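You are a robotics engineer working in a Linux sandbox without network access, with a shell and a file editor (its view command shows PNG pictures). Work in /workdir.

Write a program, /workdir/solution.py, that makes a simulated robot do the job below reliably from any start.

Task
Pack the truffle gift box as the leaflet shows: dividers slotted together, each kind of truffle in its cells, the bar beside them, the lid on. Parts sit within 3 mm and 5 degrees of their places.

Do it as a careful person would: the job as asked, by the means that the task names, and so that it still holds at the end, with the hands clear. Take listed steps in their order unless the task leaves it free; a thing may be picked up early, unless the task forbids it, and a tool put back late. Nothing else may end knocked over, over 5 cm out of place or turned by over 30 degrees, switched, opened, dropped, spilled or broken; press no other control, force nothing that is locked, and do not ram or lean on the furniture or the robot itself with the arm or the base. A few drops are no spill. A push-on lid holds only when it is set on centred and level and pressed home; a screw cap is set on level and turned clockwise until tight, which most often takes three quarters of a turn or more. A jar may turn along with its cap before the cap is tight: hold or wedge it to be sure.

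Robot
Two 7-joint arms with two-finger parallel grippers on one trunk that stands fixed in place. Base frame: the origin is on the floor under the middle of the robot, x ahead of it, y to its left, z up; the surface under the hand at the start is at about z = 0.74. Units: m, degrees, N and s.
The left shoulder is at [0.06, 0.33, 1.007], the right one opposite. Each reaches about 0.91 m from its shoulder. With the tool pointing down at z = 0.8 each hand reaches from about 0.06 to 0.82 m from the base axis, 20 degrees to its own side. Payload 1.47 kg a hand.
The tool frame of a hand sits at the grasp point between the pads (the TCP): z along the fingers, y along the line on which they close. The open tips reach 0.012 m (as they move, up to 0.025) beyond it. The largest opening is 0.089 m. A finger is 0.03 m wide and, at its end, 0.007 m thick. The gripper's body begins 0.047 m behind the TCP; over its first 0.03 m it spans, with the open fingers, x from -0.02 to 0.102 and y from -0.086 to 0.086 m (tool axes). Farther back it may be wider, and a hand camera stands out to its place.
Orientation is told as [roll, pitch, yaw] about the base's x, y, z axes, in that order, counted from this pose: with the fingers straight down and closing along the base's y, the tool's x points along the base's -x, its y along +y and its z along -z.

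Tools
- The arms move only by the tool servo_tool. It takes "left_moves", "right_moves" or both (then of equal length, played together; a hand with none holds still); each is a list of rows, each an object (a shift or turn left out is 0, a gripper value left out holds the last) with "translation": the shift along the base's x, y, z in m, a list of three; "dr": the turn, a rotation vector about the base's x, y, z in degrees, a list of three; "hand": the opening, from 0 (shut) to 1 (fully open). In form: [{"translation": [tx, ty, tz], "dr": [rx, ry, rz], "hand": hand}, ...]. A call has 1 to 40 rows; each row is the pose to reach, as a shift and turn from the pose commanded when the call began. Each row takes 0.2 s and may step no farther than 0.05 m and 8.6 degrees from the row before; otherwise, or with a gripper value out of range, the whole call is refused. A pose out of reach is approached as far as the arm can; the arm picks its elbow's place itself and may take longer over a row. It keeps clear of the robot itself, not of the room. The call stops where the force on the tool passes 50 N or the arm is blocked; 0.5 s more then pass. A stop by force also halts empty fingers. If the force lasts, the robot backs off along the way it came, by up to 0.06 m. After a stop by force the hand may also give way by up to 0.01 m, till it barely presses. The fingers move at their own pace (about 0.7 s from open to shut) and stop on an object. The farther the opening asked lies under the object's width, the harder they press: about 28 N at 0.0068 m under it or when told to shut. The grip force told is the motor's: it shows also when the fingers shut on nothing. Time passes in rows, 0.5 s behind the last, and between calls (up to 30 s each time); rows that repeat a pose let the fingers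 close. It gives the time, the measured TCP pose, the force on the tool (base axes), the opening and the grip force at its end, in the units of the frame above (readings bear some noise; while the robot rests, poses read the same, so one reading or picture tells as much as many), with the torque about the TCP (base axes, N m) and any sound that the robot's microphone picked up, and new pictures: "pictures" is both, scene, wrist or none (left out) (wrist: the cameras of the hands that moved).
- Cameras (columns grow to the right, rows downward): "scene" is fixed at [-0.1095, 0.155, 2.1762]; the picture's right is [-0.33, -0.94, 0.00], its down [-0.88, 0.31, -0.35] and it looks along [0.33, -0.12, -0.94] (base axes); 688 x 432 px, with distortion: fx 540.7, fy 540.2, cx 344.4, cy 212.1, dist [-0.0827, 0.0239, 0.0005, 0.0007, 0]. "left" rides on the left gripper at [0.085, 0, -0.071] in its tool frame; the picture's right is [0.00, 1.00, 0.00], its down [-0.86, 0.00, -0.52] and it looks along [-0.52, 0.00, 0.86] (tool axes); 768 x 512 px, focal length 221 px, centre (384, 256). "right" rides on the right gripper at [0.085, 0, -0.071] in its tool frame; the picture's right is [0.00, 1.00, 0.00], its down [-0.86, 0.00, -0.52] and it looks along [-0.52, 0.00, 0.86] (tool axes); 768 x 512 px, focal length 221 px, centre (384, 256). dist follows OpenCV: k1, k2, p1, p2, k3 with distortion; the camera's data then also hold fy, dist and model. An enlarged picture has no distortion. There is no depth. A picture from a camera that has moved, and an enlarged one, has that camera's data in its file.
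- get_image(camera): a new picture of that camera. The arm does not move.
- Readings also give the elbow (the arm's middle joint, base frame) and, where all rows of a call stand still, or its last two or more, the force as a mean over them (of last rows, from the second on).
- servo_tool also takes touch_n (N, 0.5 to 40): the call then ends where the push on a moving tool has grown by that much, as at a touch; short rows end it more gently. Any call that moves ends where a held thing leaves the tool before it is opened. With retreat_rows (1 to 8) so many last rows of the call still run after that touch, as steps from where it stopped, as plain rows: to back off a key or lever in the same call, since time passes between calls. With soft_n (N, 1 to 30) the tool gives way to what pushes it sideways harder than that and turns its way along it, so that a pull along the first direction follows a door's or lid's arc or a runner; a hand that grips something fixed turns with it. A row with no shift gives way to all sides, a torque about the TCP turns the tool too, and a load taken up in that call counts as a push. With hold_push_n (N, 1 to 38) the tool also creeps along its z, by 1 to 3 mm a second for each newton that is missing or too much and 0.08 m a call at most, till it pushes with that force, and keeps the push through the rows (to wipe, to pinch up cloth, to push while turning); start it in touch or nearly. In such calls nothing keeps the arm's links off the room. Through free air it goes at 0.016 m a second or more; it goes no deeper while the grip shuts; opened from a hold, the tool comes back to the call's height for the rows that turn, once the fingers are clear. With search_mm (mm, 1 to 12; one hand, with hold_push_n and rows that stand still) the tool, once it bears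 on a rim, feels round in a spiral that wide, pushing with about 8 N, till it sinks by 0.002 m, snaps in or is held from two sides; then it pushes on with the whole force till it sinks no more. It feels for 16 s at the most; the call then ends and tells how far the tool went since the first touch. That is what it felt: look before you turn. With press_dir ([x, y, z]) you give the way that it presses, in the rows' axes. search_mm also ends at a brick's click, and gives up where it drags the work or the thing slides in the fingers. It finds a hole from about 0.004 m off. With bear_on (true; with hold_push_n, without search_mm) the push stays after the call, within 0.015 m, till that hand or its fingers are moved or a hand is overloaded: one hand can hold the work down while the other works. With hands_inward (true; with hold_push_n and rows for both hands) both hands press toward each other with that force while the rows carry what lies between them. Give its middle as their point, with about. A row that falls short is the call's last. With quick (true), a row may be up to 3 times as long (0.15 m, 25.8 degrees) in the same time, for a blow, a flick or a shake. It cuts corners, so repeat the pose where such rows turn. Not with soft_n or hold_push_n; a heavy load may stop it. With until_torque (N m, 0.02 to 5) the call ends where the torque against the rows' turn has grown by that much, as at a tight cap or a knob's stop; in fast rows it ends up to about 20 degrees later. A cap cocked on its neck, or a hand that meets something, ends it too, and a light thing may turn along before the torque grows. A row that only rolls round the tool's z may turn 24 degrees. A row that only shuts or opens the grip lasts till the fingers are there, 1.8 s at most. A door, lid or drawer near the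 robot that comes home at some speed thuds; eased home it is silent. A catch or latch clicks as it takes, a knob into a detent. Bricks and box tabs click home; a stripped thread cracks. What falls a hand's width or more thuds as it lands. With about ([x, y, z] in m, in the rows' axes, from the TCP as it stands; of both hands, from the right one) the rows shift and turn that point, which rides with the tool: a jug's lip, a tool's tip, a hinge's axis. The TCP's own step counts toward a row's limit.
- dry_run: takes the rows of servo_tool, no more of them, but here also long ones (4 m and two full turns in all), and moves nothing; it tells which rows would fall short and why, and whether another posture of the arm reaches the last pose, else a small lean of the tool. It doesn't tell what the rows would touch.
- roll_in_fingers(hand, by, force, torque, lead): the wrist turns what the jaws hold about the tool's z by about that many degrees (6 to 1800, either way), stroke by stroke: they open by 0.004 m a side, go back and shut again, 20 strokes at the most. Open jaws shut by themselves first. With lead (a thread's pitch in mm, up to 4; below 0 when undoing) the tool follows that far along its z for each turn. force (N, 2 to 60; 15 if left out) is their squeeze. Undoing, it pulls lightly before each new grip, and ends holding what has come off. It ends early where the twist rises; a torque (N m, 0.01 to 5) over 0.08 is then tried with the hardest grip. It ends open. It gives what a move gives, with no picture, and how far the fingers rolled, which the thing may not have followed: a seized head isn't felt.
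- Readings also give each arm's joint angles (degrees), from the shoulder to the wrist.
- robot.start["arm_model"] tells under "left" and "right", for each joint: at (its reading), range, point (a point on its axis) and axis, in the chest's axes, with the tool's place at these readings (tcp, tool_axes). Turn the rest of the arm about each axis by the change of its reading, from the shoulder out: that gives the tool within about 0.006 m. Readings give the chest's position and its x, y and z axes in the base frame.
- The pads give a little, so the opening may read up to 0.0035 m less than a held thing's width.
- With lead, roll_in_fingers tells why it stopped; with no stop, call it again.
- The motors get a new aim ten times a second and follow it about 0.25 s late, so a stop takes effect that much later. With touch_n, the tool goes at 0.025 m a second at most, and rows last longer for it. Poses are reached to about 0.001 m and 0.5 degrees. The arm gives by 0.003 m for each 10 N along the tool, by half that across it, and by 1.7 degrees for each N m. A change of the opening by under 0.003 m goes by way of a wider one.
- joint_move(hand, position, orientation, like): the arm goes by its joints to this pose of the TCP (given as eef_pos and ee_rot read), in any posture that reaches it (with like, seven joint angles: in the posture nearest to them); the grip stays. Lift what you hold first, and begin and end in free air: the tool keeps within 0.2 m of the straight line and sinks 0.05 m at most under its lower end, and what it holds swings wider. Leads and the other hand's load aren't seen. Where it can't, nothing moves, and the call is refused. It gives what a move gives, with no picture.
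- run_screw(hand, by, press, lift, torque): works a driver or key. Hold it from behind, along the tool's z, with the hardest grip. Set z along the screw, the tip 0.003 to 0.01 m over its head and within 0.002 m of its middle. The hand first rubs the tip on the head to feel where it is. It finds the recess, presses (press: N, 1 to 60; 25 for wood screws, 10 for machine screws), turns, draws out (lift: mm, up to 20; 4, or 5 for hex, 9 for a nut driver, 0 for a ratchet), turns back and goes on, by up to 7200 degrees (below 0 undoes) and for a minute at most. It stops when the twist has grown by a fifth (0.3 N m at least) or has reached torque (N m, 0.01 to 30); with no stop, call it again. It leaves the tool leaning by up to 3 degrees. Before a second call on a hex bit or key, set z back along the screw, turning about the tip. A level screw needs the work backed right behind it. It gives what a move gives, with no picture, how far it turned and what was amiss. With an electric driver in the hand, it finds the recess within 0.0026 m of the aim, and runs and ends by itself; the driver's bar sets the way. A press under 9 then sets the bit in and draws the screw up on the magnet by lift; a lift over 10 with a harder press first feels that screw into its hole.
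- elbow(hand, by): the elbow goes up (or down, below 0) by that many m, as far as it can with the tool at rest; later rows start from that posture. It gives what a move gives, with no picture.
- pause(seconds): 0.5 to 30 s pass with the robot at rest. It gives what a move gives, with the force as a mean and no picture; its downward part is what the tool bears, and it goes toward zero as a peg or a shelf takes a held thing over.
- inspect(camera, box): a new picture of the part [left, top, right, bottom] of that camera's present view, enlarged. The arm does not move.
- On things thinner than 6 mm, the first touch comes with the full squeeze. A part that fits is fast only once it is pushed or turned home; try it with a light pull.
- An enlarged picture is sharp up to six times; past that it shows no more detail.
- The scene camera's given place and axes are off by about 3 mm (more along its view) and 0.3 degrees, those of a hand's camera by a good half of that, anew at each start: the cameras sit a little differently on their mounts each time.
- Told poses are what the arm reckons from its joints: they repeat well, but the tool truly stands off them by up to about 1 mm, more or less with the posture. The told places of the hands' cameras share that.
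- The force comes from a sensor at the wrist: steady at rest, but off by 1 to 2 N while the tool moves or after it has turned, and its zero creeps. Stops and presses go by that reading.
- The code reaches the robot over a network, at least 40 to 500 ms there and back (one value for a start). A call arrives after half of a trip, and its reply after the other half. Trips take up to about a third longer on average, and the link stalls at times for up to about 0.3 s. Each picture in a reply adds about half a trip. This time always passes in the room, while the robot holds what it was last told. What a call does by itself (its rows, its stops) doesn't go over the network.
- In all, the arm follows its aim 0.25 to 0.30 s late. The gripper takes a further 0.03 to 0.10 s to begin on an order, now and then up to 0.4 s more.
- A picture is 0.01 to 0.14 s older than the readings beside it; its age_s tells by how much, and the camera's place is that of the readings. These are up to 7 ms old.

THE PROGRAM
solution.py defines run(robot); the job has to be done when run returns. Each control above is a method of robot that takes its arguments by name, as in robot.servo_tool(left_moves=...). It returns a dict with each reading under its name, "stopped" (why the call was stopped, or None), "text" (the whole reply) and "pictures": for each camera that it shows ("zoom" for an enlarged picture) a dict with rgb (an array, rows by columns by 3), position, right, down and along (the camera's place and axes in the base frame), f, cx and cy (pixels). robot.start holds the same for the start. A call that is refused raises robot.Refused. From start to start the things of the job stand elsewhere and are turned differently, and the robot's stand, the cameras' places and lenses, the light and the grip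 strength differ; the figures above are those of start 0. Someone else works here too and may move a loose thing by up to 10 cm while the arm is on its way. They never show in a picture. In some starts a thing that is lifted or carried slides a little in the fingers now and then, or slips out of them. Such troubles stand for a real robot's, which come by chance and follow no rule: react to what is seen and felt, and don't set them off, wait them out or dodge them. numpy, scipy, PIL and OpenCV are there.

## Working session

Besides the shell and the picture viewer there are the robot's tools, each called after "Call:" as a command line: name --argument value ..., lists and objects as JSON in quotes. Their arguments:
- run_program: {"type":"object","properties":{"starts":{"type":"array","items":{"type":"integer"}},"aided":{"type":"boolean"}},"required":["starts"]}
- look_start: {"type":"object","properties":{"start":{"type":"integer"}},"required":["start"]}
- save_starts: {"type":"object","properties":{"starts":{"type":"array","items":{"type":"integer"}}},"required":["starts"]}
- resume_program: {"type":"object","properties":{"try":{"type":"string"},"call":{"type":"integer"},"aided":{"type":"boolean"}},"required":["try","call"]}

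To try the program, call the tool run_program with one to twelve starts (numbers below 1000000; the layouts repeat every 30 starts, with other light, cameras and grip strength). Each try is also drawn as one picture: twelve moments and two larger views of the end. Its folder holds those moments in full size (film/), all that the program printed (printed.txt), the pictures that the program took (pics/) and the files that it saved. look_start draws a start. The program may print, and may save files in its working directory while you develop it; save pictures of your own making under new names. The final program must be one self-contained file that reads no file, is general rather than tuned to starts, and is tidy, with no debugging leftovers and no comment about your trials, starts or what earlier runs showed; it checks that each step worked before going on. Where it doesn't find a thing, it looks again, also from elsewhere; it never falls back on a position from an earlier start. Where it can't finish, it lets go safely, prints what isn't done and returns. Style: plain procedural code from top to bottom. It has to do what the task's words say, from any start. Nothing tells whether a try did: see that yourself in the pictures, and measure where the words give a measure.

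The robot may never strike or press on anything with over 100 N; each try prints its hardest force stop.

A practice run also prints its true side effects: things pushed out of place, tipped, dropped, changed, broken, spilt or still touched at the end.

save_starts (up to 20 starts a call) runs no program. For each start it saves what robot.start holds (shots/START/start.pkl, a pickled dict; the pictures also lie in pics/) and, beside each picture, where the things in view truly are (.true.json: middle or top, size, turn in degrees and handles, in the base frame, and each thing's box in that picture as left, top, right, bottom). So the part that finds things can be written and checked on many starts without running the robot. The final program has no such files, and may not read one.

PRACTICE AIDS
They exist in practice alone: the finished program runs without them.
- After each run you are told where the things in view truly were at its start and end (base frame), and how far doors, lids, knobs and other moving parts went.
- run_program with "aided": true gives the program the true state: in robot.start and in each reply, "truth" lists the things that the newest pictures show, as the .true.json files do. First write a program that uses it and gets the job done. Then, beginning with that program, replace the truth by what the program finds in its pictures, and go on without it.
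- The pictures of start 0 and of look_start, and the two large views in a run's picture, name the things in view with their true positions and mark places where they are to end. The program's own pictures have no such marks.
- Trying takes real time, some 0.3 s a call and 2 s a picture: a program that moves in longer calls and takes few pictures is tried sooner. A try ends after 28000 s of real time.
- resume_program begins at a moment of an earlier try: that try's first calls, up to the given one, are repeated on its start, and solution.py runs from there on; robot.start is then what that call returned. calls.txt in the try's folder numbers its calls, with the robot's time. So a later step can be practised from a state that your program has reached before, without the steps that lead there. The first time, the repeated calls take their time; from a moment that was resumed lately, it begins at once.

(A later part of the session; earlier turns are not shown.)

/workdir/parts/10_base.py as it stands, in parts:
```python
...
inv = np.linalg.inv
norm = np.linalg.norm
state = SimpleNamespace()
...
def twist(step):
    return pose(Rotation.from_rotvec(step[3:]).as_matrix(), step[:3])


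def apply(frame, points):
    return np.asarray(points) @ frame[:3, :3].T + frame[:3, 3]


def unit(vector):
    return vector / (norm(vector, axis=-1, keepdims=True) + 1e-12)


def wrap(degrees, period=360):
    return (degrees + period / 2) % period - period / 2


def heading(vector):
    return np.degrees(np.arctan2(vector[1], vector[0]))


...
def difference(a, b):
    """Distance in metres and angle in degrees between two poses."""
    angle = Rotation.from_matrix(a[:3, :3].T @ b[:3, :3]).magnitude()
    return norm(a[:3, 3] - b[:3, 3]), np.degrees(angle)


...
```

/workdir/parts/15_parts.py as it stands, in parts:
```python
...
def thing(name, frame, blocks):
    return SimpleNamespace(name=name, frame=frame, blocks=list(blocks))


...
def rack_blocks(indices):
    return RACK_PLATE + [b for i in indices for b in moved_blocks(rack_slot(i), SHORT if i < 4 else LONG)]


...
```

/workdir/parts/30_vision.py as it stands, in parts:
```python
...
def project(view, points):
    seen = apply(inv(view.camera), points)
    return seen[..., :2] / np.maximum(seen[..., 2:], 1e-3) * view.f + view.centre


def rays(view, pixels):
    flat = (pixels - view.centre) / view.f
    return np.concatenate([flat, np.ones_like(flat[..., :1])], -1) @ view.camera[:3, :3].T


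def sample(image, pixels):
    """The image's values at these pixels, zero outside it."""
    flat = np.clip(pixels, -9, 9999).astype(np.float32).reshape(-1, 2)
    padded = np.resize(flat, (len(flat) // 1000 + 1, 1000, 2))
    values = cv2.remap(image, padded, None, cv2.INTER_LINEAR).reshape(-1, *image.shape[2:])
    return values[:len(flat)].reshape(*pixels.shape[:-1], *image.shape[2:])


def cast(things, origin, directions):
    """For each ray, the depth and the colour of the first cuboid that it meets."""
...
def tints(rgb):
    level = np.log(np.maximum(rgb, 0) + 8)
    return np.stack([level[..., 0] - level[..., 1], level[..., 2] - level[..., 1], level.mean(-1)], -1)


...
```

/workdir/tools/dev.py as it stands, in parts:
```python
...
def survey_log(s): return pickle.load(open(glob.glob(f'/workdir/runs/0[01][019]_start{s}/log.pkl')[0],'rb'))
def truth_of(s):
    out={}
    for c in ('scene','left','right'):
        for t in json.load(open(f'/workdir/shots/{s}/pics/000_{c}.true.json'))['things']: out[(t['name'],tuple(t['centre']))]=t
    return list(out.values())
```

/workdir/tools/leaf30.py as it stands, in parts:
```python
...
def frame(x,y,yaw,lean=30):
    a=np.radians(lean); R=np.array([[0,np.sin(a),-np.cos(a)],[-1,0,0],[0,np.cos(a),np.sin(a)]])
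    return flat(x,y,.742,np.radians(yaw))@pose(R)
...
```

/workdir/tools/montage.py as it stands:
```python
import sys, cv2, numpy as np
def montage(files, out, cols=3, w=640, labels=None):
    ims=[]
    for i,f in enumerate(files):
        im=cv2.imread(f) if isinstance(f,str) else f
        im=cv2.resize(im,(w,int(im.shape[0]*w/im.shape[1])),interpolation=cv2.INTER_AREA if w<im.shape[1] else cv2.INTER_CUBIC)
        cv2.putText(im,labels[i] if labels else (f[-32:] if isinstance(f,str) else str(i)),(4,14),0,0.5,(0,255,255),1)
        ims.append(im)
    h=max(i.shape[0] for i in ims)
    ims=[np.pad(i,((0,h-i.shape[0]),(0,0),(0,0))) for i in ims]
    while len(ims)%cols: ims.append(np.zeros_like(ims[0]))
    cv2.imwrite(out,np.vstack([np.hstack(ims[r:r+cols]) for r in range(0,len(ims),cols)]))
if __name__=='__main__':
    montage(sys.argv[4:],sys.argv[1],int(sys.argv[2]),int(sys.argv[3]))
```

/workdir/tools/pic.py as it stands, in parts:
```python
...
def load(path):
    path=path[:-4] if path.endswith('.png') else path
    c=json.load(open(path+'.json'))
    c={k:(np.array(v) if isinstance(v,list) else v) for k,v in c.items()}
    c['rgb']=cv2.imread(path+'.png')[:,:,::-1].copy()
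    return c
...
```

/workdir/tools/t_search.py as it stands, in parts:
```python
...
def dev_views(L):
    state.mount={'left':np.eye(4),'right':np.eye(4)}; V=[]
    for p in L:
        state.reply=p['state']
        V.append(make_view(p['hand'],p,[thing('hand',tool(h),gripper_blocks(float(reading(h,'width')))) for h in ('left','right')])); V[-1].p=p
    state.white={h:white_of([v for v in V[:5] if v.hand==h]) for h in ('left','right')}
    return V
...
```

```bash
cd /workdir && cat parts/20_motion.py parts/30_vision.py
```

```text
# ---------------------------------------------------------------- moving the arms

SHOULDER = {'left': np.array([0.06, 0.33, 1.007]), 'right': np.array([0.06, -0.33, 1.007])}
FULL_OPENING = 0.0888


def reading(hand, name):
    return np.array(state.reply[f'{hand}_{name}'])


def tool(hand):
    axes = Rotation.from_euler('xyz', reading(hand, 'ee_rot'), degrees=True).as_matrix()
    return pose(axes @ DOWN, reading(hand, 'eef_pos'))


def bearing(hand, place):
    return heading(place - SHOULDER[hand])


def yaw_and_lean(frame):
    lean = lean_to(-frame[:3, 2])
    upright = Rotation.from_rotvec(-lean).as_matrix() @ frame[:3, :3] @ DOWN
    return heading(upright[:, 0]), lean


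def wrist_angle(hand, frame):
    """The tool's yaw counted from one stop of the last joint; the other stop is near 360."""
    return (yaw_and_lean(frame)[0] - bearing(hand, frame[:3, 3])) % 360


def rows_for(hand, poses):
    start = state.aim[hand]
    return [{'translation': (p[:3, 3] - start[:3, 3]).tolist(),
             'dr': Rotation.from_matrix(p[:3, :3] @ start[:3, :3].T).as_rotvec(degrees=True).tolist()}
            for p in poses]


def servo(hand, poses, opening=None, **options):
    """Plays the poses and keeps track of the commanded one; True if the last was reached."""
    rows = rows_for(hand, poses)
    if opening is not None:
        for row in rows:
            row['hand'] = float(np.clip(opening / FULL_OPENING, 0, 1))
    state.reply = state.robot.servo_tool(**{hand + '_moves': rows}, **options)
    distance, angle = difference(tool(hand), poses[-1])
    reached = not state.reply['stopped'] and distance < 0.004 and angle < 3
    state.aim[hand] = poses[-1] if reached else tool(hand)
    return reached


def path(hand, start, goal, step, wound):
    """Poses along the straight line, turning the way that keeps the last joint off its stops."""
    yaw0, lean0 = yaw_and_lean(start)
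    yaw1, lean1 = yaw_and_lean(goal)
    sweep = wrap(yaw1 - yaw0)
    swing = wrap(bearing(hand, goal[:3, 3]) - bearing(hand, start[:3, 3]))
    if not 0 < wound + sweep - swing < 360:
        sweep -= 360 * np.floor((wound + sweep - swing) / 360)
    turning = np.hypot(sweep, np.degrees(norm(lean1 - lean0)))
    count = int(max(norm(goal[:3, 3] - start[:3, 3]) / step, turning / 7.5)) + 1
    poses = []
    for part in np.arange(1, count + 1) / count:
        axes = Rotation.from_rotvec(lean0 + part * (lean1 - lean0)).as_matrix()
        place = start[:3, 3] + part * (goal[:3, 3] - start[:3, 3])
        poses.append(pose(axes, place) @ tool_at((0, 0, 0), yaw0 + part * sweep))
    return poses


def wound_now(hand):
    joint = reading(hand, 'joint angles')[6]
    by_joint = 180 + (joint if hand == 'left' else -joint)
    return by_joint + wrap(wrist_angle(hand, state.aim[hand]) - by_joint)


def move(hand, goal, step=0.04, opening=None, **options):
    poses = path(hand, state.aim[hand], goal, step, wound_now(hand))
    size = 22 if difference(state.aim[hand], goal)[1] > 30 or len(poses) > 22 and step > 0.01 else 39
    for first in range(0, len(poses), size):
        last = [goal] if first + size >= len(poses) else []
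        if not servo(hand, poses[first:first + size] + last, opening, **options):
            return False
    return True


def set_fingers(hand, opening):
    servo(hand, [state.aim[hand]] * 2, opening)
    return float(reading(hand, 'width'))


def reachable(hand, goal):
    poses = path(hand, state.aim[hand], goal, 0.1, wound_now(hand))
    rows = rows_for(hand, poses[::-1][::3][::-1])
    return state.robot.dry_run(**{hand + '_moves': rows})['text']


def take_posture(hand, goal):
    """Goes to a pose in free air with the elbow up, in the plane of the arm."""
    joint = wrist_angle(hand, goal) - 180
    swing = bearing(hand, goal[:3, 3])
    like = [-swing, -15, 0, 110, 0, 80, joint] if hand == 'left' else [swing, -15, 0, 110, 0, 80, -joint]
    angles = Rotation.from_matrix(goal[:3, :3] @ DOWN).as_euler('xyz', degrees=True)
    state.reply = state.robot.joint_move(hand=hand, position=goal[:3, 3].tolist(),
                                         orientation=angles.tolist(), like=[float(j) for j in like])
    state.aim[hand] = tool(hand)


# ---------------------------------------------------------------- pictures

def make_view(hand, picture, hands):
    told = pose(np.column_stack([picture['right'], picture['down'], picture['along']]), picture['position'])
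    return SimpleNamespace(hand=hand, rgb=np.asarray(picture['rgb'], np.float32), f=picture['f'], hands=hands,
                           centre=np.array([picture['cx'], picture['cy']]) - 0.5,
                           camera=told @ state.mount[hand], shares=None)


def project(view, points):
    seen = apply(inv(view.camera), points)
    return seen[..., :2] / np.maximum(seen[..., 2:], 1e-3) * view.f + view.centre


def rays(view, pixels):
    flat = (pixels - view.centre) / view.f
    return np.concatenate([flat, np.ones_like(flat[..., :1])], -1) @ view.camera[:3, :3].T


def sample(image, pixels):
    """The image's values at these pixels, zero outside it."""
    flat = np.clip(pixels, -9, 9999).astype(np.float32).reshape(-1, 2)
    padded = np.resize(flat, (len(flat) // 1000 + 1, 1000, 2))
    values = cv2.remap(image, padded, None, cv2.INTER_LINEAR).reshape(-1, *image.shape[2:])
    return values[:len(flat)].reshape(*pixels.shape[:-1], *image.shape[2:])


def cast(things, origin, directions):
    """For each ray, the depth and the colour of the first cuboid that it meets."""
    depth = np.full(len(directions), np.inf)
    colour = np.full(len(directions), NEUTRAL)
    for item in things:
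        start = apply(inv(item.frame), origin)
        along = (directions @ item.frame[:3, :3]).T
        rate = 1 / np.where(abs(along) < 1e-9, 1e-9, along)
        for b in item.blocks:
            low, high = (b[0:6:2] - start)[:, None] * rate, (b[1:6:2] - start)[:, None] * rate
            near, far = np.minimum(low, high).max(0), np.maximum(low, high).min(0)
            first = (near > 0.01) & (near < far) & (near < depth)
            depth[first], colour[first] = near[first], b[6]
    return depth, colour


def open_pixels(view, covers=()):
    """A mask of the pixels that neither a hand nor one of these things takes up."""
    height, width = view.rgb.shape[:2]
    pixels = np.dstack(np.meshgrid(np.arange(2, width, 4), np.arange(2, height, 4))).astype(float)
    depth, _ = cast(view.hands + list(covers), view.camera[:3, 3], rays(view, pixels.reshape(-1, 2)))
    free = np.isinf(depth).reshape(pixels.shape[:2]).astype(np.float32)
    return cv2.resize(cv2.erode(free, np.ones((3, 3))), (width, height))


def tints(rgb):
    level = np.log(np.maximum(rgb, 0) + 8)
    return np.stack([level[..., 0] - level[..., 1], level[..., 2] - level[..., 1], level.mean(-1)], -1)


def white_of(views):
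    """The tint of the bright, unclipped pixels: table, leaflet and wall."""
    rgb = np.vstack([view.rgb[::4, ::4].reshape(-1, 3) for view in views])
    every = tints(rgb)
    unclipped = every[rgb.max(1) < 250]
    bright = unclipped[unclipped[:, 2] > np.percentile(unclipped[:, 2], 60)]
    return np.float32([*np.median(bright[:, :2], 0), np.percentile(every[:, 2], 80)])


def shares(view):
    """For each colour, a picture of how likely each pixel is to show it."""
    if view.shares is None:
        found = tints(cv2.GaussianBlur(view.rgb, (0, 0), 0.8)) - state.white[view.hand]
        likely = np.array([np.exp(-0.5 * (((found - c[:3]) / c[3:]) ** 2).sum(-1)) for c in COLOURS])
        view.shares = likely / (likely.sum(0) + 0.003)
    return view.shares


# ---------------------------------------------------------------- rough search on a plan of the table

PLAN_STEP = 0.003
PLAN = np.dstack(np.meshgrid(np.arange(0.15, 1.0, PLAN_STEP), np.arange(-0.65, 0.85, PLAN_STEP), indexing='ij'))


def marks(weight, height, blocks):
    """Areas of a thing that show one colour (or do not, with a weight below zero) at a height in mm."""
    return SimpleNamespace(weight=weight, height=height / 1000, blocks=blocks, colour=blocks[0][6])


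def leaflet_marks(weight, up, across, half_width, colour):
    lean = np.radians(LEAFLET_LEAN)
    behind = up * np.sin(lean)
    return marks(weight, up * np.cos(lean),
                 [block((behind - 7, behind + 7), (y - half_width, y + half_width), 0, colour) for y in across])


LEAFLET_MARKS = ([leaflet_marks(-1, up, (-153, -51, 51, 153), 28, NEUTRAL) for up in (129, 216)]
                 + [leaflet_marks(1, up, (-205, -102, 0, 102, 205), 5, NEUTRAL) for up in (129, 216)]
                 + [leaflet_marks(1, 46, (-175, -79), 3, PURPLE), leaflet_marks(0.5, 216, (153,), 25, PURPLE),
                    leaflet_marks(1, 46, (-192, -50, 90), 8, NEUTRAL)])
BOX_MARKS = [marks(-1, 10, [block(110, 68, 0, NEUTRAL)]), marks(1, 10, [block((94, 111), 58, 0, ORANGE)]),
             marks(1, 22, ring((113, 71), (117, 75), 0, GOLD)),
             marks(1, 10, ring((128, 86), (140, 98), 0, NEUTRAL))]
LID_MARKS = [marks(2, 36, ring((107, 67), (120, 78), 0, PURPLE)), marks(-1, 30, [block(90, 50, 0, PURPLE)]),
             marks(1, 39, [block(5, 75, 0, GOLD)]), marks(-1, 20, ring((132, 90), (145, 103), 0, PURPLE))]
BAR_MARKS = [marks(1, 22, [block(58, 8, 0, ORANGE)]), marks(-1, 15, ring((65, 16), (80, 30), 0, ORANGE))]


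def rack_marks(indices):
    ends = [[b[0], b[1], b[2] - 0.002, b[3] + 0.002, 0, 0, GOLD] for b in rack_blocks(indices)[1:]]
    outside = [[s * 0.064, s * b[1], *b[2:]] for b in ends for s in (-1, 1)]
    return [marks(1, 10, [block(58, 92, 0, GOLD)]), marks(1, 15, outside),
            marks(-1, 10, [block(60, (100 * s, 115 * s), 0, GOLD) for s in (-1, 1)]
                  + [block((80 * s, 100 * s), (-90, 20), 0, GOLD) for s in (-1, 1)])]


def plan_of(views, masks, images, height):
    """The mean of the views' images over the plan's grid at one height; zero where none sees it."""
    points = np.dstack([PLAN, np.full(PLAN.shape[:2], TABLE + height)])
    total, count = 0, 1e-3
    for view, mask, image in zip(views, masks, images):
        both = sample(np.dstack([image * mask, mask]), project(view, points))
        total, count = total + both[..., 0], count + both[..., 1]
    return total / count


def search(views, pattern, yaws, covers=()):
    """The level pose on the table where the marks agree best with the views, and a score up to 1."""
    masks = [open_pixels(view, covers) for view in views]
    plans = [plan_of(views, masks, [2 * shares(view)[m.colour] - 1 for view in views], m.height) for m in pattern]
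    reach = int(max(np.hypot(*np.abs(b[:4]).reshape(2, 2).max(1)) for m in pattern for b in m.blocks) / PLAN_STEP) + 1
    offsets = np.dstack(np.mgrid[-reach:reach + 1, -reach:reach + 1]) * PLAN_STEP
    best = (-np.inf, None)
    for yaw in yaws:
        x, y = np.moveaxis(offsets @ turn('z', yaw)[:2, :2], -1, 0)
        total = 0
        for m, plan in zip(pattern, plans):
            kernel = sum((x >= min(b[:2])) & (x <= max(b[:2])) & (y >= b[2]) & (y <= b[3]) for b in m.blocks)
            total = total + m.weight * cv2.filter2D(plan, -1, kernel / kernel.sum(), borderType=cv2.BORDER_CONSTANT)
        score = total.max() / sum(abs(m.weight) for m in pattern)
        if score > best[0]:
            best = (score, shift(*PLAN[np.unravel_index(total.argmax(), total.shape)], TABLE) @ turn('z', yaw))
    return best
```

```bash
cd /workdir && cat tools/fit0.py tools/dev.py drv/dev.py drv/e2.py tools/t_search.py; ls runs tools drv view | head -120
```

```text
import numpy as np, cv2, itertools
from scipy.spatial.transform import Rotation as Rot
from scipy.optimize import least_squares
NEUTRAL,PURPLE,GOLD,ORANGE,HIDDEN=range(5)
TINT=np.array([[0,0],[0.5,0.35],[0.2,-0.55],[0.7,-0.9],[0,0]])
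def pose(R=np.eye(3),t=(0,0,0)):
    T=np.eye(4); T[:3,:3]=R; T[:3,3]=t; return T
def twist(v): return pose(Rot.from_rotvec(v[3:]).as_matrix(),v[:3])
def flat(x,y,z,yaw): return pose(Rot.from_euler('z',yaw).as_matrix(),(x,y,z))
def apply(T,P): return np.asarray(P)@T[:3,:3].T+T[:3,3]
inv=np.linalg.inv
def told(p): return pose(np.column_stack([p['right'],p['down'],p['along']]),p['position'])
def project(p,C,P):
    q=apply(inv(C),P); return q[...,:2]/np.maximum(q[...,2:],1e-3)*p['f']+[p['cx']-.5,p['cy']-.5]
def rays(p,C,uv):
    return np.concatenate([(uv-[p['cx']-.5,p['cy']-.5])/p['f'],np.ones_like(uv[...,:1])],-1)@C[:3,:3].T
def cast(bodies,o,d):
    depth=np.full(len(d),np.inf); mat=np.zeros(len(d),int)
    for T,blocks in bodies:
        b=np.array(blocks); oo=apply(inv(T),o); dd=d@T[:3,:3]; dd=np.where(abs(dd)<1e-12,1e-12,dd)[:,None]
        t0=(b[:,0:6:2]-oo)/dd; t1=(b[:,1:6:2]-oo)/dd
        near=np.minimum(t0,t1).max(2); far=np.maximum(t0,t1).min(2)
        near[(near>far)|(near<0)]=np.inf
        k=near.argmin(1); t=near.min(1); m=t<depth
        depth[m]=t[m]; mat[m]=b[k[m],6]
    return depth,mat
def edge_points(blocks,gap):
    out=[]
    for i,b in enumerate(blocks):
        for ax in range(3):
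            o=[a for a in range(3) if a!=ax]; L=b[2*ax+1]-b[2*ax]
            if L<0.004: continue
            n=max(1,int(L/gap))
            for s,t in itertools.product((0,1),(0,1)):
                f=np.zeros((n,3)); f[:,ax]=(np.arange(n)+.5)/n; f[:,o[0]]=s; f[:,o[1]]=t
                out.append(np.column_stack([f,np.full(n,i),np.full(n,ax)]))
    return np.vstack(out)
def place(blocks,E):
    b=np.array(blocks)[E[:,3].astype(int)]
    return b[:,0:6:2]+E[:,:3]*(b[:,1:6:2]-b[:,0:6:2])
def tint(rgb):
    l=np.log(np.maximum(rgb,0)+8); return np.stack([l[...,0]-l[...,1],l[...,2]-l[...,1]],-1)
def find_edges(p,C,bodies,i,reach,gap=0.003):
    T,blocks=bodies[i]; E=edge_points(blocks,gap); Q=place(blocks,E); P=apply(T,Q)
    uv=project(p,C,P); tg=project(p,C,P+1e-4*T[:3,:3].T[E[:,4].astype(int)])-uv
    tg/=np.linalg.norm(tg,axis=1,keepdims=True)+1e-12; n=tg@[[0,1],[-1,0]]
    z=apply(inv(C),P)[:,2]; H,W=p['rgb'].shape[:2]
    ok=(z>0.02)&(uv>6).all(1)&(uv<[W-7,H-7]).all(1)
    E,uv,tg,n,z=E[ok],uv[ok],tg[ok],n[ok],z[ok]
    probes=uv[:,None]+np.array([-3,-.3,.3,3])[None,:,None]*n[:,None]
    d,m=cast(bodies,C[:3,3],rays(p,C,probes.reshape(-1,2))); d=d.reshape(-1,4); m=m.reshape(-1,4)
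    ok=(abs(d[:,1:3].min(1)-z)<0.002)&(m[:,0]==m[:,1])&(m[:,2]==m[:,3])&(m[:,1]!=m[:,2])&(m!=HIDDEN).all(1)
    E,uv,tg,n,m=E[ok],uv[ok],tg[ok],n[ok],m[ok]
    if not len(E): return E,uv,n,np.zeros(0,bool),m
    s=np.arange(-2*reach-6,2*reach+7)*.5
    g=(uv[:,None,None]+s[None,:,None,None]*n[:,None,None]+np.arange(-2,3)[None,None,:,None]*tg[:,None,None]).astype(np.float32)
    prof=cv2.remap(p['rgb'].astype(np.float32),g[...,0].reshape(len(E),-1),g[...,1].reshape(len(E),-1),cv2.INTER_LINEAR,borderMode=cv2.BORDER_REPLICATE).reshape(len(E),len(s),5,3).mean(2)
    w=lambda k: prof[:,6+k:len(s)-6+k]
    A=(w(4)+w(5)+w(6))/3; B=(w(-4)+w(-5)+w(-6))/3
    want=(TINT[m[:,2]]-TINT[m[:,1]])[:,None]
    got=tint(A)-tint(B)
    match=np.linalg.norm(got-want,axis=2)/np.linalg.norm(want,axis=2)
    u=(A-B)/(np.linalg.norm(A-B,axis=2,keepdims=True)+1e-6)
    grad=((w(2)-w(-2))*u).sum(2)
    score=grad*np.clip(1.5*(0.85-match),0,1)
    k=score.argmax(1); r=np.arange(len(E))
    win=prof[r[:,None],k[:,None]+np.arange(2,11)]
    f=((win-B[r,k][:,None])*u[r,k][:,None]).sum(2)/(np.linalg.norm((A-B)[r,k],axis=1)[:,None]+1e-6)
    off=s[k+6]+2-.5*np.trapezoid(f,axis=1)
    good=(score[r,k]>3)&(abs(off-s[k+6])<1)&(k>0)&(k<score.shape[1]-1)
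    return E,uv+off[:,None]*n,n,good,m
def adjust(res,x,x0,sigma,scale,px=1.0,steps=4):
    for _ in range(steps):
        r=res(x); J=np.column_stack([(res(x+1e-6*e)-r)/1e-6 for e in np.eye(len(x))])
        w=1/(1+(r/scale)**2)/px**2
        N=J.T@(w[:,None]*J)+np.diag(1/sigma**2)
        x=x-np.linalg.solve(N,J.T@(w*r)+(x-x0)/sigma**2)
    return x,r,np.linalg.inv(N)
def rect(p,C,T,xr,yr,res,grid,gain=1.3):
    xs=np.arange(xr[0],xr[1],res); ys=np.arange(yr[1],yr[0],-res); X,Y=np.meshgrid(xs,ys)
    uv=project(p,C,apply(T,np.dstack([X,Y,0*X]))).astype(np.float32)
    im=np.clip(cv2.remap(p['rgb'],uv[...,0],uv[...,1],cv2.INTER_CUBIC)[:,:,::-1]*gain,0,255).astype(np.uint8)
    for x in np.arange(np.ceil(xr[0]/grid)*grid,xr[1],grid):
        u=int(round((x-xr[0])/res)); im[::5,u:u+1]=(255,255,0); cv2.putText(im,'%g'%round(x*1000,1),(u+1,10),0,0.35,(0,255,255),1)
    for y in np.arange(np.ceil(yr[0]/grid)*grid,yr[1],grid):
        v=int(round((yr[1]-y)/res)); im[v:v+1,::5]=(255,255,0); cv2.putText(im,'%g'%round(y*1000,1),(1,v-1),0,0.35,(0,255,255),1)
    return im
def upright(x,y,z): return pose(np.array([[1,0,0],[0,0,-1],[0,1,0]]),(x,y,z))
def stack(ims,out):
    w=max(i.shape[1] for i in ims); cv2.imwrite(out,np.vstack([np.pad(i,((0,4),(0,w-i.shape[1]),(0,0))) for i in ims]))
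import sys,pickle,glob,json,time
sys.path.insert(0,'/workdir/tools')
for f in sorted(glob.glob('/workdir/parts/*.py')): exec(compile(open(f).read(),f,'exec'))
from montage import montage
np.set_printoptions(suppress=True,linewidth=170,precision=4)
def survey_log(s): return pickle.load(open(glob.glob(f'/workdir/runs/0[01][019]_start{s}/log.pkl')[0],'rb'))
def truth_of(s):
    out={}
    for c in ('scene','left','right'):
        for t in json.load(open(f'/workdir/shots/{s}/pics/000_{c}.true.json'))['things']: out[(t['name'],tuple(t['centre']))]=t
    return list(out.values())


import pickle
np.set_printoptions(suppress=True, linewidth=160, precision=4)
LOG = []
def dev_begin(robot):
    state.robot = robot; state.reply = robot.start
    state.aim = {h: tool(h) for h in ('left', 'right')}
def dev_show(tag, h):
    r = state.reply
    print(tag, r[h+'_eef_pos'], r[h+'_ee_rot'], 'F', r[h+'_wrist_force'], 'w', r[h+'_width'], r[h+'_grip_force'], 'j', np.round(r[h+'_joint angles']).astype(int).tolist(), r['stopped'] or '')
def dev_snap(h, box=None, tag=''):
    r = state.robot.inspect(camera=h, box=box) if box else state.robot.get_image(camera=h)
    p = dict(r['pictures']['zoom' if box else h]); p['hand'] = h; p['tag'] = tag; p['truth'] = r.get('truth')
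    p['state'] = {a: b for a, b in state.reply.items() if a not in ('pictures', 'text', 'truth', 'arm_model')}
    LOG.append(p); return p
def dev_dump(): pickle.dump(LOG, open('log.pkl', 'wb'))
def run(robot):
    dev_begin(robot)
    Z=[192,20,576,276]
    for h in ('left','right'):
        a=state.aim[h].copy(); a[2,3]=1.15; move(h,a)
    take_posture('left', tool_at((0.55,0.45,1.15),270))
    take_posture('right', tool_at((0.46,-0.22,1.15),340))
    dev_snap('left',Z,'L1'); truth=dev_snap('right',Z,'R1')['truth']
    ok=move('right', tool_at((0.62,-0.22,1.15),340)); dev_snap('right',Z,'R2')
    ok&=move('right', tool_at((0.52,0.02,1.15),0)); dev_snap('right',Z,'R3')
    ok&=move('right', tool_at((0.40,-0.3,1.15),270))
    ok&=move('left', tool_at((0.52,0.22,1.15),270)); dev_snap('left',Z,'L2')
    move('left', tool_at((0.5,0.5,1.15),270))
    set_fingers('right',0.005)
    T=[t for t in truth if 'truffle' in t['name']]
    T=[t for t in T if t['tilt']>5]+[t for t in T if t['tilt']<=5][::3]
    for t in T[:4]:
        c=np.array(t['centre'])
        for d in ((-0.12,0,0.17),(0,0.11,0.17),(0.02,-0.04,0.17)):
            g=tool_at(c+d+np.array([0,-0.085,-0.071]),270)
            ok&=move('right',g)
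            q=apply(inv(g),c)-[0.085,0,-0.071]; z=q@[-.52,0,.854]; u=384+220.7*q[1]/z; v=256+220.7*(q@[-.854,0,-.52])/z
            u=int(np.clip(u,66,700)); v=int(np.clip(v,44,400))
            dev_snap('right',[u-66,v-44,u+66,v+44],'T')['thing']=t
    print(ok)
    dev_dump()
exec(open('tools/dev.py').read())
leaf=pickle.load(open('view/leaf.pkl','rb'))
def dev_views(L):
    state.mount={'left':np.eye(4),'right':np.eye(4)}; V=[]
    for p in L:
        state.reply=p['state']
        V.append(make_view(p['hand'],p,[thing('hand',tool(h),gripper_blocks(float(reading(h,'width')))) for h in ('left','right')])); V[-1].p=p
    state.white={h:white_of([v for v in V[:5] if v.hand==h]) for h in ('left','right')}
    return V
def desc(f): return '%.3f %.3f %4.0f'%(f[0,3],f[1,3],heading(f[:3,0]))
if __name__=='__main__':
  out={}
  for s in (map(int,sys.argv[1:]) if sys.argv[1:] else range(30)):
    t0=time.time(); V=dev_views(survey_log(s)[:5]); T=truth_of(s)
    q,f=search(V,LEAFLET_MARKS,[0]); lf=thing('leaflet',f@turn('y',30),LEAFLET)
    txt='%2d leaf %.2f %s'%(s,q,np.round(f[:2,3]*1000-leaf[s][:2]*10))
    q,f=search(V,BOX_MARKS,range(0,360,4),[lf]); b=[t for t in T if t['name']=='gift box'][0]; box=thing('box',f,BOX)
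    txt+=' box %.2f %s %.0f'%(q,np.round((f[:2,3]-b['centre'][:2])*1000),wrap(heading(f[:3,0])-b['yaw']))
    d=[t for t in T if 'divider' in t['name']]; c=np.mean([t['centre'] for t in d],0)
    q,f=search(V,rack_marks(range(6)),range(0,360,4),[lf,box]); rack=f; txt+=' rack %.2f %s %.0f'%(q,np.round((f[:2,3]-c[:2])*1000),wrap(heading(f[:3,0])-d[0]['yaw']))
    q,lid=search(V,LID_MARKS,range(0,180,4),[lf,box]); txt+=' lid %.2f %s'%(q,desc(lid))
    q,bar=search(V,BAR_MARKS,range(0,180,4),[lf,box]); txt+=' bar %.2f %s'%(q,desc(bar))
    out[s]=dict(leaf=lf.frame,box=box.frame,rack=rack,lid=lid,bar=bar)
    print(txt,'t%.0f'%(time.time()-t0),flush=True)
  pickle.dump(out,open('view/coarse.pkl','wb'))
drv:
dev.py
e1.py
e2.py

runs:
002_start1
004_start0
005_start0
006_start0
007_start0
008_start0
009_start0
009_start1
009_start2
009_start3
009_start4
009_start5
009_start6
009_start7
009_start8
009_start9
010_start10
010_start11
010_start12
010_start13
010_start14
010_start15
010_start16
010_start17
010_start18
010_start19
011_start20
011_start21
011_start22
011_start23
011_start24
011_start25
011_start26
011_start27
011_start28
011_start29

tools:
ba_box.py
ba_gen.py
base.py
dev.py
fit0.py
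grip_geo.py
leaf30.py
lying.py
montage.py
pic.py
t_search.py
tints.py
tints2.py

view:
a.png
b.png
ba.pkl
coarse.pkl
leaf.pkl
m0.png
m1.png
m2.png
```

View /workdir/start0/pics/000_scene.png

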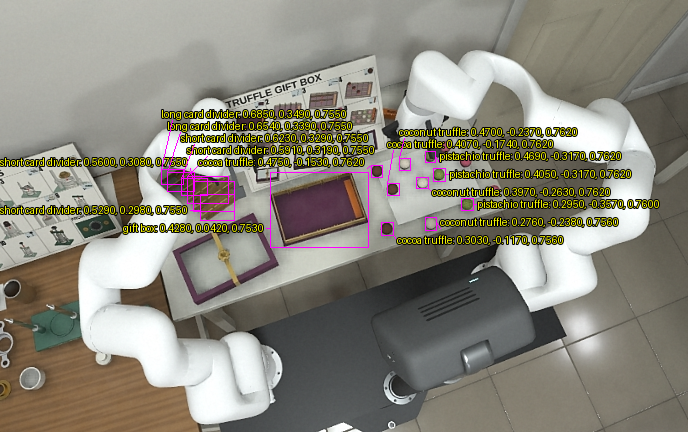

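```bash
cd /workdir && cat tools/montage.py tools/ba_box.py; cat > /tmp/a.py <<'E'
exec(open('tools/dev.py').read())
import glob
for r in sorted(glob.glob('runs/00[4-8]_start0/log.pkl')):
    L=pickle.load(open(r,'rb')); print(r,[(p['hand'],p['tag'],p['rgb'].shape[:2],round(p['f'])) for p in L])
L=survey_log(21)
print([(p['tag'],p['rgb'].shape,round(p['f'])) for p in L])
import cv2
cv2.imwrite('view/a.png',np.vstack([np.hstack([L[i]['rgb'] for i in (0,1)]),np.hstack([L[i]['rgb'] for i in (3,4)])])[:,:,::-1])
E
python3 /tmp/a.py
```

```text
import sys, cv2, numpy as np
def montage(files, out, cols=3, w=640, labels=None):
    ims=[]
    for i,f in enumerate(files):
        im=cv2.imread(f) if isinstance(f,str) else f
        im=cv2.resize(im,(w,int(im.shape[0]*w/im.shape[1])),interpolation=cv2.INTER_AREA if w<im.shape[1] else cv2.INTER_CUBIC)
        cv2.putText(im,labels[i] if labels else (f[-32:] if isinstance(f,str) else str(i)),(4,14),0,0.5,(0,255,255),1)
        ims.append(im)
    h=max(i.shape[0] for i in ims)
    ims=[np.pad(i,((0,h-i.shape[0]),(0,0),(0,0))) for i in ims]
    while len(ims)%cols: ims.append(np.zeros_like(ims[0]))
    cv2.imwrite(out,np.vstack([np.hstack(ims[r:r+cols]) for r in range(0,len(ims),cols)]))
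if __name__=='__main__':
    montage(sys.argv[4:],sys.argv[1],int(sys.argv[2]),int(sys.argv[3]))
import sys,pickle; sys.path.insert(0,'tools')
from fit0 import *
from pic import load
np.set_printoptions(suppress=True,linewidth=150)
L=[p for p in pickle.load(open('runs/006_start0/log.pkl','rb')) if p['tag']=='box']
for n in ('018','021','022','023'):
    p=load(f'runs/005_start0/pics/{n}_zoom'); p['hand']='right'; L.append(p)
bi=[0]*len(L)
M=pickle.load(open('runs/007_start0/log.pkl','rb')); L+=[M[i] for i in (0,1,3,5)]; bi+=[1]*4
names='tb Lb Wb tw top tt ch sx0 sx1 sy zb Li Wi zs'.split()
s0=np.array([.005,.1227,.0807,.003,.027,.0012,.002,.093,.112,.06,.0003,.114,.072,.0002])
def boxm(s):
    tb,Lb,Wb,tw,top,tt,ch,sx0,sx1,sy,zb,Li,Wi,zs=s
    B=[(-Lb,Lb,-Wb,Wb,zb,tb,PURPLE),(sx0,sx1,-sy,sy,tb-.001,tb+zs,ORANGE)]
    for t,z0,z1 in ((tw,tb,top-ch),(tt,top-ch,top)):
        B+=[(-Li,Li,Wi,Wi+t,z0,z1,GOLD),(-Li,Li,-Wi-t,-Wi,z0,z1,GOLD),(Li,Li+t,-Wi,Wi,z0,z1,GOLD),(-Li-t,-Li,-Wi,Wi,z0,z1,GOLD)]
    for i in range(4):
        x=-.066+.048*i
        B+=[(x-.006,x+.006,Wi-.006,Wi,tb,top-.002,HIDDEN),(x-.006,x+.006,-Wi,-Wi+.006,tb,top-.002,HIDDEN)]
    return B
T0=[flat(.428,.042,.74,np.radians(-92)),flat(.399,.031,.74,np.radians(-92))]
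N=len(L); hi=[int(p['hand']=='left') for p in L]
def unpack(v):
    X=v[:6*N].reshape(-1,6); H=v[6*N:6*N+12].reshape(2,6); b=v[6*N+12:6*N+20].reshape(2,4)
    return X,H,[t@twist([c[0],c[1],c[2],0,0,c[3]]) for t,c in zip(T0,b)],v[6*N+20:]
v0=np.r_[np.zeros(6*N+20),s0]; v=v0.copy(); v[6*N:6*N+12]=[-.002,.002,0,0,.003,.008,0,-.0017,-.0023,0,.002,.004]
cam=lambda i,X,H: told(L[i])@twist(H[hi[i]])@twist(X[i])
ss=np.full(len(s0),.001); ss[names.index('top')]=1e-6
sigma=np.r_[np.tile([.0004]*3+[np.radians(.05)]*3,N),np.tile([.003]*3+[.01]*3,2),np.tile([.002,.002,.001,.02],2),ss]
for reach,sc in ((8,2),(6,1),(4,.5),(3,.3),(2,.3)):
    X,H,T,s=unpack(v); obs=[]
    for i,p in enumerate(L):
        E,uv,n,good,m=find_edges(p,cam(i,X,H),[(T[bi[i]],boxm(s))],0,reach*(1 if p['f']<600 else 3),.003 if p['f']<600 else .0015); obs.append((E[good],uv[good],n[good],m[good]))
    def res(v):
        X,H,T,s=unpack(v); B=boxm(s)
        return np.concatenate([((project(L[i],cam(i,X,H),apply(T[bi[i]],place(B,E)))-uv)*n).sum(1) for i,(E,uv,n,m) in enumerate(obs)])
    v,r,_=adjust(res,v,v0,sigma,sc,steps=5)
    X,H,T,s=unpack(v)
    print(reach,np.median(abs(r)).round(3),dict(zip(names,np.round(s*1000,2).tolist())))
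print(np.round(H*[1000,1000,1000,57.3,57.3,57.3],2),np.round(v[6*N+12:6*N+20].reshape(2,4)*[1000,1000,1000,57.3],2))
print(np.round(X.std(0)*[1000,1000,1000,57.3,57.3,57.3],2))
pickle.dump((L,[cam(i,X,H) for i in range(N)],[T[b] for b in bi],H),open('view/ba.pkl','wb'))
from collections import defaultdict
D=defaultdict(list)
for i,(E,uv,n,m) in enumerate(obs):
    r=((project(L[i],cam(i,X,H),apply(T[bi[i]],place(boxm(s),E)))-uv)*n).sum(1)
    for e,rr,mm in zip(E,r,m):
        f=list(e[:3]); f[int(e[4])]=-1
        D[(int(e[3]),tuple(int(a) for a in f),min(mm),max(mm))].append(rr*(1 if mm[1]>mm[2] else -1))
for k in sorted(D):
    if len(D[k])>100: print(k[0],k[1],int(k[2]),int(k[3]),len(D[k]),np.round(np.percentile(D[k],[15,50,85]),2))
runs/006_start0/log.pkl [('right', 'box', (512, 768), 398), ('right', 'box', (512, 768), 398), ('right', 'box', (512, 768), 398), ('right', 'box', (512, 768), 398), ('right', 'box', (512, 768), 398), ('right', 'box', (512, 768), 398), ('right', 'box', (512, 768), 398), ('right', 'box', (512, 768), 398), ('right', 'box', (512, 768), 398), ('right', 'box', (512, 768), 398), ('left', 'box', (512, 768), 398), ('left', 'box', (512, 768), 398), ('left', 'box', (512, 768), 398), ('left', 'box', (512, 768), 398), ('left', 'box', (512, 768), 398), ('left', 'box', (512, 768), 398), ('left', 'box', (512, 768), 398), ('left', 'box', (512, 768), 398), ('left', 'box', (512, 768), 398), ('left', 'box', (512, 768), 398), ('left', 'lid', (512, 768), 398), ('left', 'lid', (512, 768), 398), ('left', 'lid', (512, 768), 398), ('left', 'lid', (512, 768), 398), ('left', 'rack', (512, 768), 441), ('left', 'rack', (512, 768), 441), ('left', 'rack', (512, 768), 441), ('right', 'fingers', (512, 768), 662), ('right', 'fingers', (512, 768), 662), ('right', 'fingers',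 (512, 768), 662), ('right', 'fingers', (512, 768), 662), ('right', 'fingers', (512, 768), 662), ('right', 'fingers', (512, 768), 662), ('right', 'fingers', (512, 768), 662), ('right', 'fingers', (512, 768), 662), ('right', 'fingers', (512, 768), 662), ('right', 'fingers', (512, 768), 662), ('right', 'fingers', (512, 768), 221)]
runs/007_start0/log.pkl [('right', 'a', (512, 768), 1324), ('right', 'a', (512, 768), 1324), ('right', 'a', (512, 768), 1324), ('right', 'a', (512, 768), 1324), ('right', 'a', (512, 768), 1324), ('left', 'a', (512, 768), 662), ('left', 'a', (512, 768), 1324), ('left', 'a', (512, 768), 1324), ('left', 'a', (512, 768), 309)]
runs/008_start0/log.pkl [('right', 'front', (512, 768), 565), ('right', 'front', (512, 768), 565), ('right', 'front', (512, 768), 565), ('right', 'front', (512, 768), 565), ('right', 'front', (512, 768), 221), ('right', 'side', (512, 768), 565), ('right', 'side', (512, 768), 221)]
[('L1', (512, 768, 3), 441), ('R1', (512, 768, 3), 441), ('R2', (512, 768, 3), 441), ('R3', (512, 768, 3), 441), ('L2', (512, 768, 3), 441), ('T', (512, 768, 3), 1284), ('T', (512, 768, 3), 1284), ('T', (512, 768, 3), 1284), ('T', (512, 768, 3), 1284), ('T', (512, 768, 3), 1284), ('T', (512, 768, 3), 1284), ('T', (512, 768, 3), 1284), ('T', (512, 768, 3), 1284), ('T', (512, 768, 3), 1284), ('T', (512, 768, 3), 1284), ('T', (512, 768, 3), 1284), ('T', (512, 768, 3), 1284)]
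```

View /workdir/view/a.png

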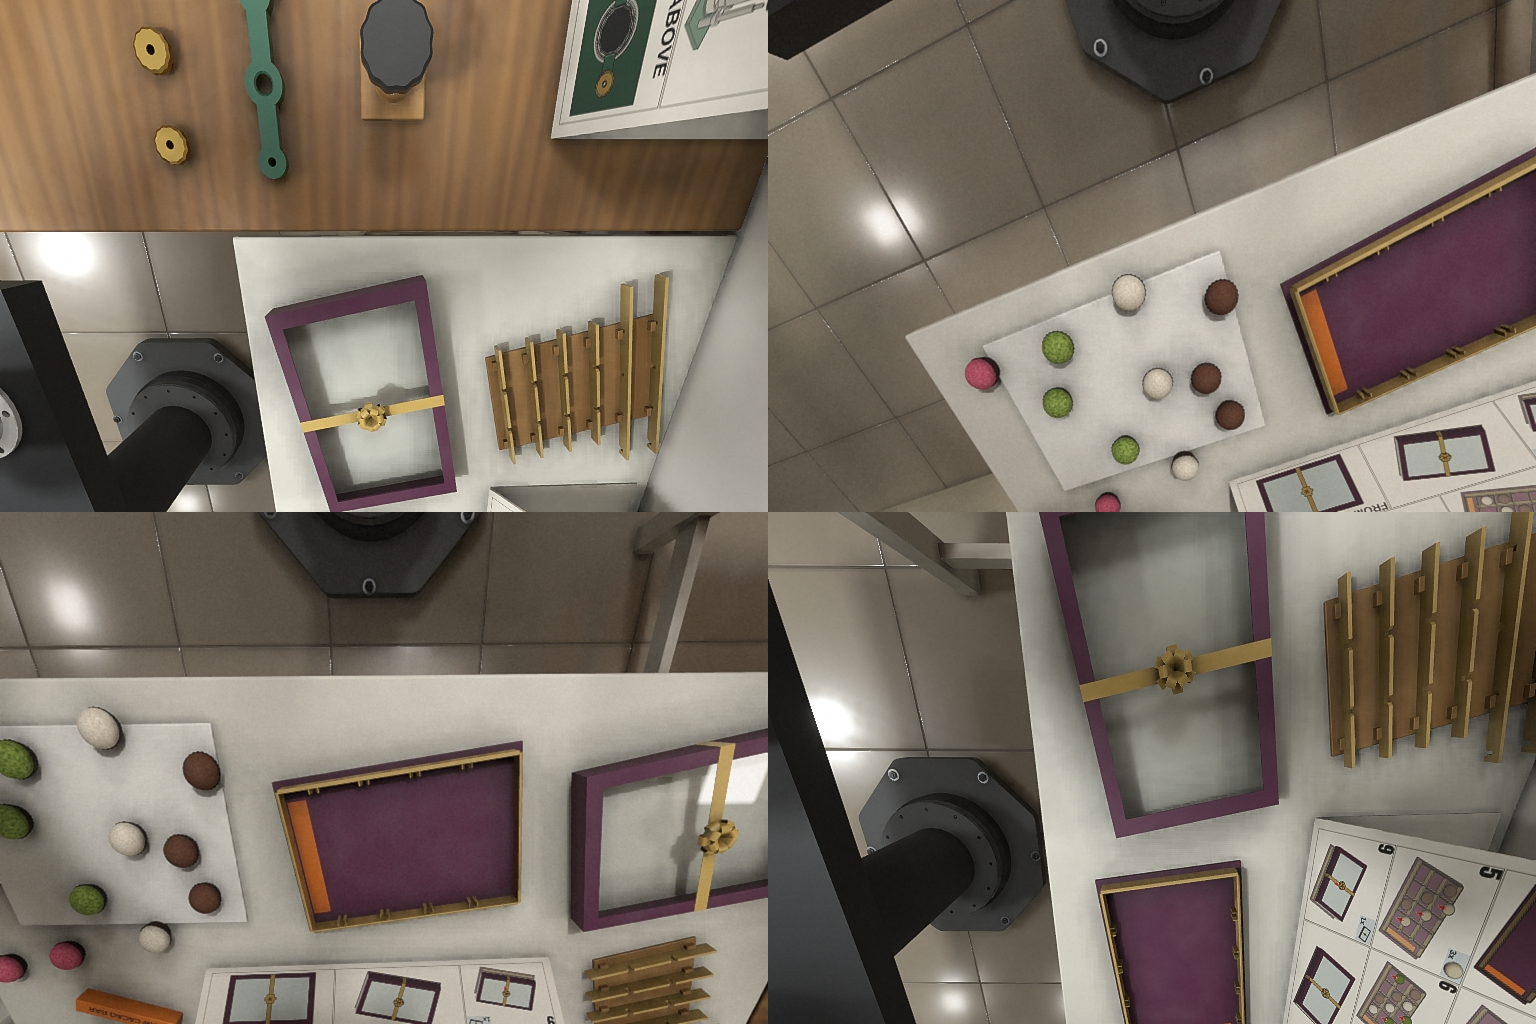

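```bash
cd /workdir && cat > parts/32_edges.py <<'E'


# ---------------------------------------------------------------- exact poses from edges

# How far a pose may be off: three shifts in mm and three turns in degrees.
SPREAD = np.array([0.001] * 3 + [np.radians(1)] * 3)
ON_TABLE = SPREAD * [10, 10, 0.4, 0.1, 0.1, 5]
WOBBLE = SPREAD * [0.4, 0.4, 0.4, 0.05, 0.05, 0.05]
ROUGH_MOUNT = SPREAD * [2.5, 2.5, 2.5, 0.3, 0.3, 0.3]


def edge_points(blocks):
    """Points along the edges of the cuboids, and the way each edge runs."""
    points, ways = [], []
    for b, axis in itertools.product(blocks, range(3)):
        ranges = [b[0:2], b[2:4], b[4:6]]
        low, high = ranges[axis]
        if b[6] != HIDDEN and high - low > 0.0025:
            count = max(3, int((high - low) / 0.003))
            ranges[axis] = low + (high - low) * (np.arange(count) + 1) / (count + 1)
            points += itertools.product(*ranges)
            ways += [np.eye(3)[axis]] * 4 * count
    return np.array(points), np.array(ways)


def visible_edges(view, item, others, reach):
    """The edge points that should show between two colours, with a step across and along each in pixels."""
    points, ways = edge_points(item.blocks)
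    pixels = project(view, apply(item.frame, points))
    along = unit(project(view, apply(item.frame, points + 1e-4 * ways)) - pixels)
    depth = apply(inv(view.camera) @ item.frame, points)[:, 2]
    inside = (depth > 0.03) & (pixels > 8).all(1) & (pixels < np.subtract(view.rgb.shape[1::-1], 8)).all(1)
    points, pixels, along, depth = points[inside], pixels[inside], along[inside], depth[inside]
    across = along @ [[0, 1], [-1, 0]] * np.maximum(1, reach / 8 * view.f / depth)[:, None]
    probes = pixels[:, None] + np.array([-2.7, -0.1, 0.1, 2.7])[:, None] * across[:, None]
    hit, colour = cast([item] + others + view.hands, view.camera[:3, 3], rays(view, probes.reshape(-1, 2)))
    hit, colour = hit.reshape(-1, 4), colour.reshape(-1, 4)
    shows = ((abs(hit[:, 1:3].min(1) - depth) < 0.002) & (colour != HIDDEN).all(1) & (colour[:, 1] != colour[:, 2])
             & (colour[:, 0] == colour[:, 1]) & (colour[:, 2] == colour[:, 3]))
    contrast = COLOURS[colour[shows, 2], :2] - COLOURS[colour[shows, 1], :2]
    return points[shows], pixels[shows], across[shows], along[shows], depth[shows], contrast


def find_edges(view, item, others, reach):
    """Edge points of the thing, the planes through the camera in which they are seen, and how many were due."""
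    points, pixels, across, along, depth, contrast = visible_edges(view, item, others, reach)
    if not len(points):
        return points, points, 0
    steps = np.arange(-22, 23) / 2
    line = pixels[:, None] + steps[:, None] * across[:, None]
    profile = np.mean([sample(view.rgb, line + k * along[:, None]) for k in range(-2, 3)], 0)
    window = [profile[:, 6 + k:len(steps) - 6 + k] for k in range(-6, 7)]
    before, after = np.mean(window[:3], 0), np.mean(window[-3:], 0)
    mismatch = norm((tints(after) - tints(before))[..., :2] - contrast[:, None], axis=2) / norm(contrast, axis=1)[:, None]
    change = unit(after - before)
    strength = ((window[8] - window[4]) * change).sum(2) * np.clip(1.5 * (0.85 - mismatch), 0, 1)
    metres = steps[6:-6] * (norm(across, axis=1) * depth / view.f)[:, None]
    best = np.arange(len(points)), (strength * np.exp(-0.5 * (metres / reach) ** 2)).argmax(1)
    rise = np.array([((w - before) * change).sum(2)[best] for w in window[2:11]])
    fine = 2 - 0.5 * (rise[1:] + rise[:-1]).sum(0) / 2 / (norm(after - before, axis=2)[best] + 1e-6)
    good = (strength[best] > 3) & (abs(fine) < 1)
    seen = pixels + (steps[6:-6][best[1]] + fine)[:, None] * across
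    planes = unit(np.cross(rays(view, seen), rays(view, seen + along))) @ view.camera[:3, :3]
    return points[good], planes[good], len(points)


def fit(views, item, spread=ON_TABLE, reach=0.008, mount_spread=0 * SPREAD):
    """Moves the thing, and a little the cameras, until its edges lie on those in the pictures.

    The first camera stays as told, so the pose is exact for the arm as it stood then.
    Returns the share of the edges that agree.
    """
    others = [other for other in state.things if other is not item]
    spreads = np.concatenate([spread, mount_spread, 0 * WOBBLE] + [WOBBLE] * (len(views) - 1)) + 1e-8
    if mount_spread.any():
        spreads[12:18] = WOBBLE
    total = np.zeros(len(spreads))
    while True:
        edges = [find_edges(view, item, others, reach) for view in views]
        for _ in range(5):
            normal, pull, agreeing = np.diag(spreads ** -2.0), total / spreads ** 2, 0
            for i, (view, (points, planes, _)) in enumerate(zip(views, edges)):
                relative = inv(view.camera) @ item.frame
                seen, facing = apply(relative, points), planes @ relative[:3, :3]
                error = (seen * planes).sum(1)
                slope = np.zeros((len(points), len(spreads)))
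                slope[:, :6] = np.hstack([facing, np.cross(points, facing)])
                slope[:, 6:12] = slope[:, 12 + 6 * i:18 + 6 * i] = -np.hstack([planes, np.cross(seen, planes)])
                noise = np.hypot(0.0002, 0.7 * seen[:, 2] / view.f)
                weight = 1 / (1 + (error / np.maximum(reach / 3, 0.6 * noise)) ** 2) / noise ** 2
                normal, pull = normal + slope.T @ (weight[:, None] * slope), pull + slope.T @ (weight * error)
                agreeing += (abs(error) < 0.0003 + noise).sum()
            step = -np.linalg.solve(normal, pull)
            total += step
            item.frame = item.frame @ twist(step[:6])
            for i, view in enumerate(views):
                view.camera = view.camera @ twist(step[6:12] + step[12 + 6 * i:18 + 6 * i])
        reach /= 2
        if reach < 0.0004:
            state.mount[views[0].hand] = state.mount[views[0].hand] @ twist(total[6:12])
            return agreeing / max(20, sum(due for _, _, due in edges))
E
cat > tools/t_fit.py <<'E'
exec(open('tools/t_search.py').read().split("if __name__")[0])
C=pickle.load(open('view/coarse.pkl','rb'))
def draw(view,item,reach=0.001):
    im=np.ascontiguousarray(np.clip(view.rgb,0,255).astype(np.uint8)[:,:,::-1]); others=[t for t in state.things if t is not item]
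    P,px,*_=visible_edges(view,item,others,reach)
    Q,N,_=find_edges(view,item,others,reach)
    for u in px: cv2.circle(im,tuple(np.round(u*16).astype(int)),12,(0,0,255),-1,cv2.LINE_AA,4)
    if len(Q):
        e=(apply(inv(view.camera)@item.frame,Q)*N).sum(1)
        for u,r in zip(project(view,apply(item.frame,Q)),e): cv2.circle(im,tuple(np.round(u*16).astype(int)),14,(0,255,0) if abs(r)<0.0005 else (255,255,0),-1,cv2.LINE_AA,4)
    return im
if __name__=='__main__':
  for s in (map(int,sys.argv[1:]) if sys.argv[1:] else range(30)):
    t0=time.time(); V=dev_views(survey_log(s)[:5]); T=truth_of(s); c=C[s]
    box=thing('box',c['box'],BOX); lid=thing('lid',c['lid'],LID); rack=thing('rack',c['rack'],rack_blocks(range(6))); bar=thing('bar',c['bar'],BAR)
    state.things=[thing('leaflet',c['leaf'],LEAFLET),box,lid,rack,bar]
    txt='%2d'%s; b=[t for t in T if t['name']=='gift box'][0]; d=[t for t in T if 'divider' in t['name']]; m=np.mean([t['centre'] for t in d],0)
    for it,h in ((box,'right'),(lid,'left'),(rack,'left'),(bar,'right')):
        W=[v for v in dev_views(survey_log(s)[:5]) if v.hand==h]; f0=it.frame
        q=fit(W,it,mount_spread=ROUGH_MOUNT)
        txt+=' | %s %.2f'%(it.name,q)
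        if it is box: txt+=' %s %.1f'%(np.round((it.frame[:2,3]-b['centre'][:2])*1000),wrap(heading(it.frame[:3,0])-b['yaw']))
        elif it is rack: txt+=' %s %.1f'%(np.round((it.frame[:2,3]-m[:2])*1000),wrap(heading(it.frame[:3,0])-d[0]['yaw']))
        else: txt+=' %.0f %.1f'%(difference(f0,it.frame)[0]*1000,difference(f0,it.frame)[1])
    print(txt,'t%.1f'%(time.time()-t0),flush=True)
E
python3 tools/t_fit.py 0 1 2 3 5 7 14 21
```

```text
 0 | box 0.97 [-3.  2.] -0.2 | lid 0.93 3 2.1 | rack 0.96 [-0. -4.] -0.5 | bar 1.00 4 1.3 t1.9
 1 | box 0.97 [ 2. -0.] -0.2 | lid 0.96 2 0.6 | rack 0.99 [-0.  1.] -0.2 | bar 1.00 2 0.2 t1.6
 2 | box 0.96 [3. 0.] -0.1 | lid 0.99 1 1.1 | rack 0.97 [-2.  1.] 0.3 | bar 1.00 4 0.7 t1.8
 3 | box 0.97 [-1.  3.] -0.2 | lid 0.93 2 0.5 | rack 0.94 [4. 2.] 0.2 | bar 1.00 5 0.8 t1.6
 5 | box 0.92 [-0.  0.] 0.0 | lid 0.94 2 1.2 | rack 0.96 [3. 1.] -0.2 | bar 0.98 1 1.7 t1.6
 7 | box 0.93 [5. 1.] 0.0 | lid 1.00 1 2.0 | rack 0.95 [ 0. -4.] 0.1 | bar 1.00 7 1.3 t1.6
14 | box 0.86 [ 4. -1.] -0.0 | lid 0.90 3 0.4 | rack 0.93 [ 5. -1.] 0.2 | bar 1.00 2 1.1 t1.5
21 | box 0.97 [1. 2.] 0.1 | lid 1.00 1 1.7 | rack 0.98 [ 0. -2.] -0.1 | bar 1.00 4 1.2 t1.8
```

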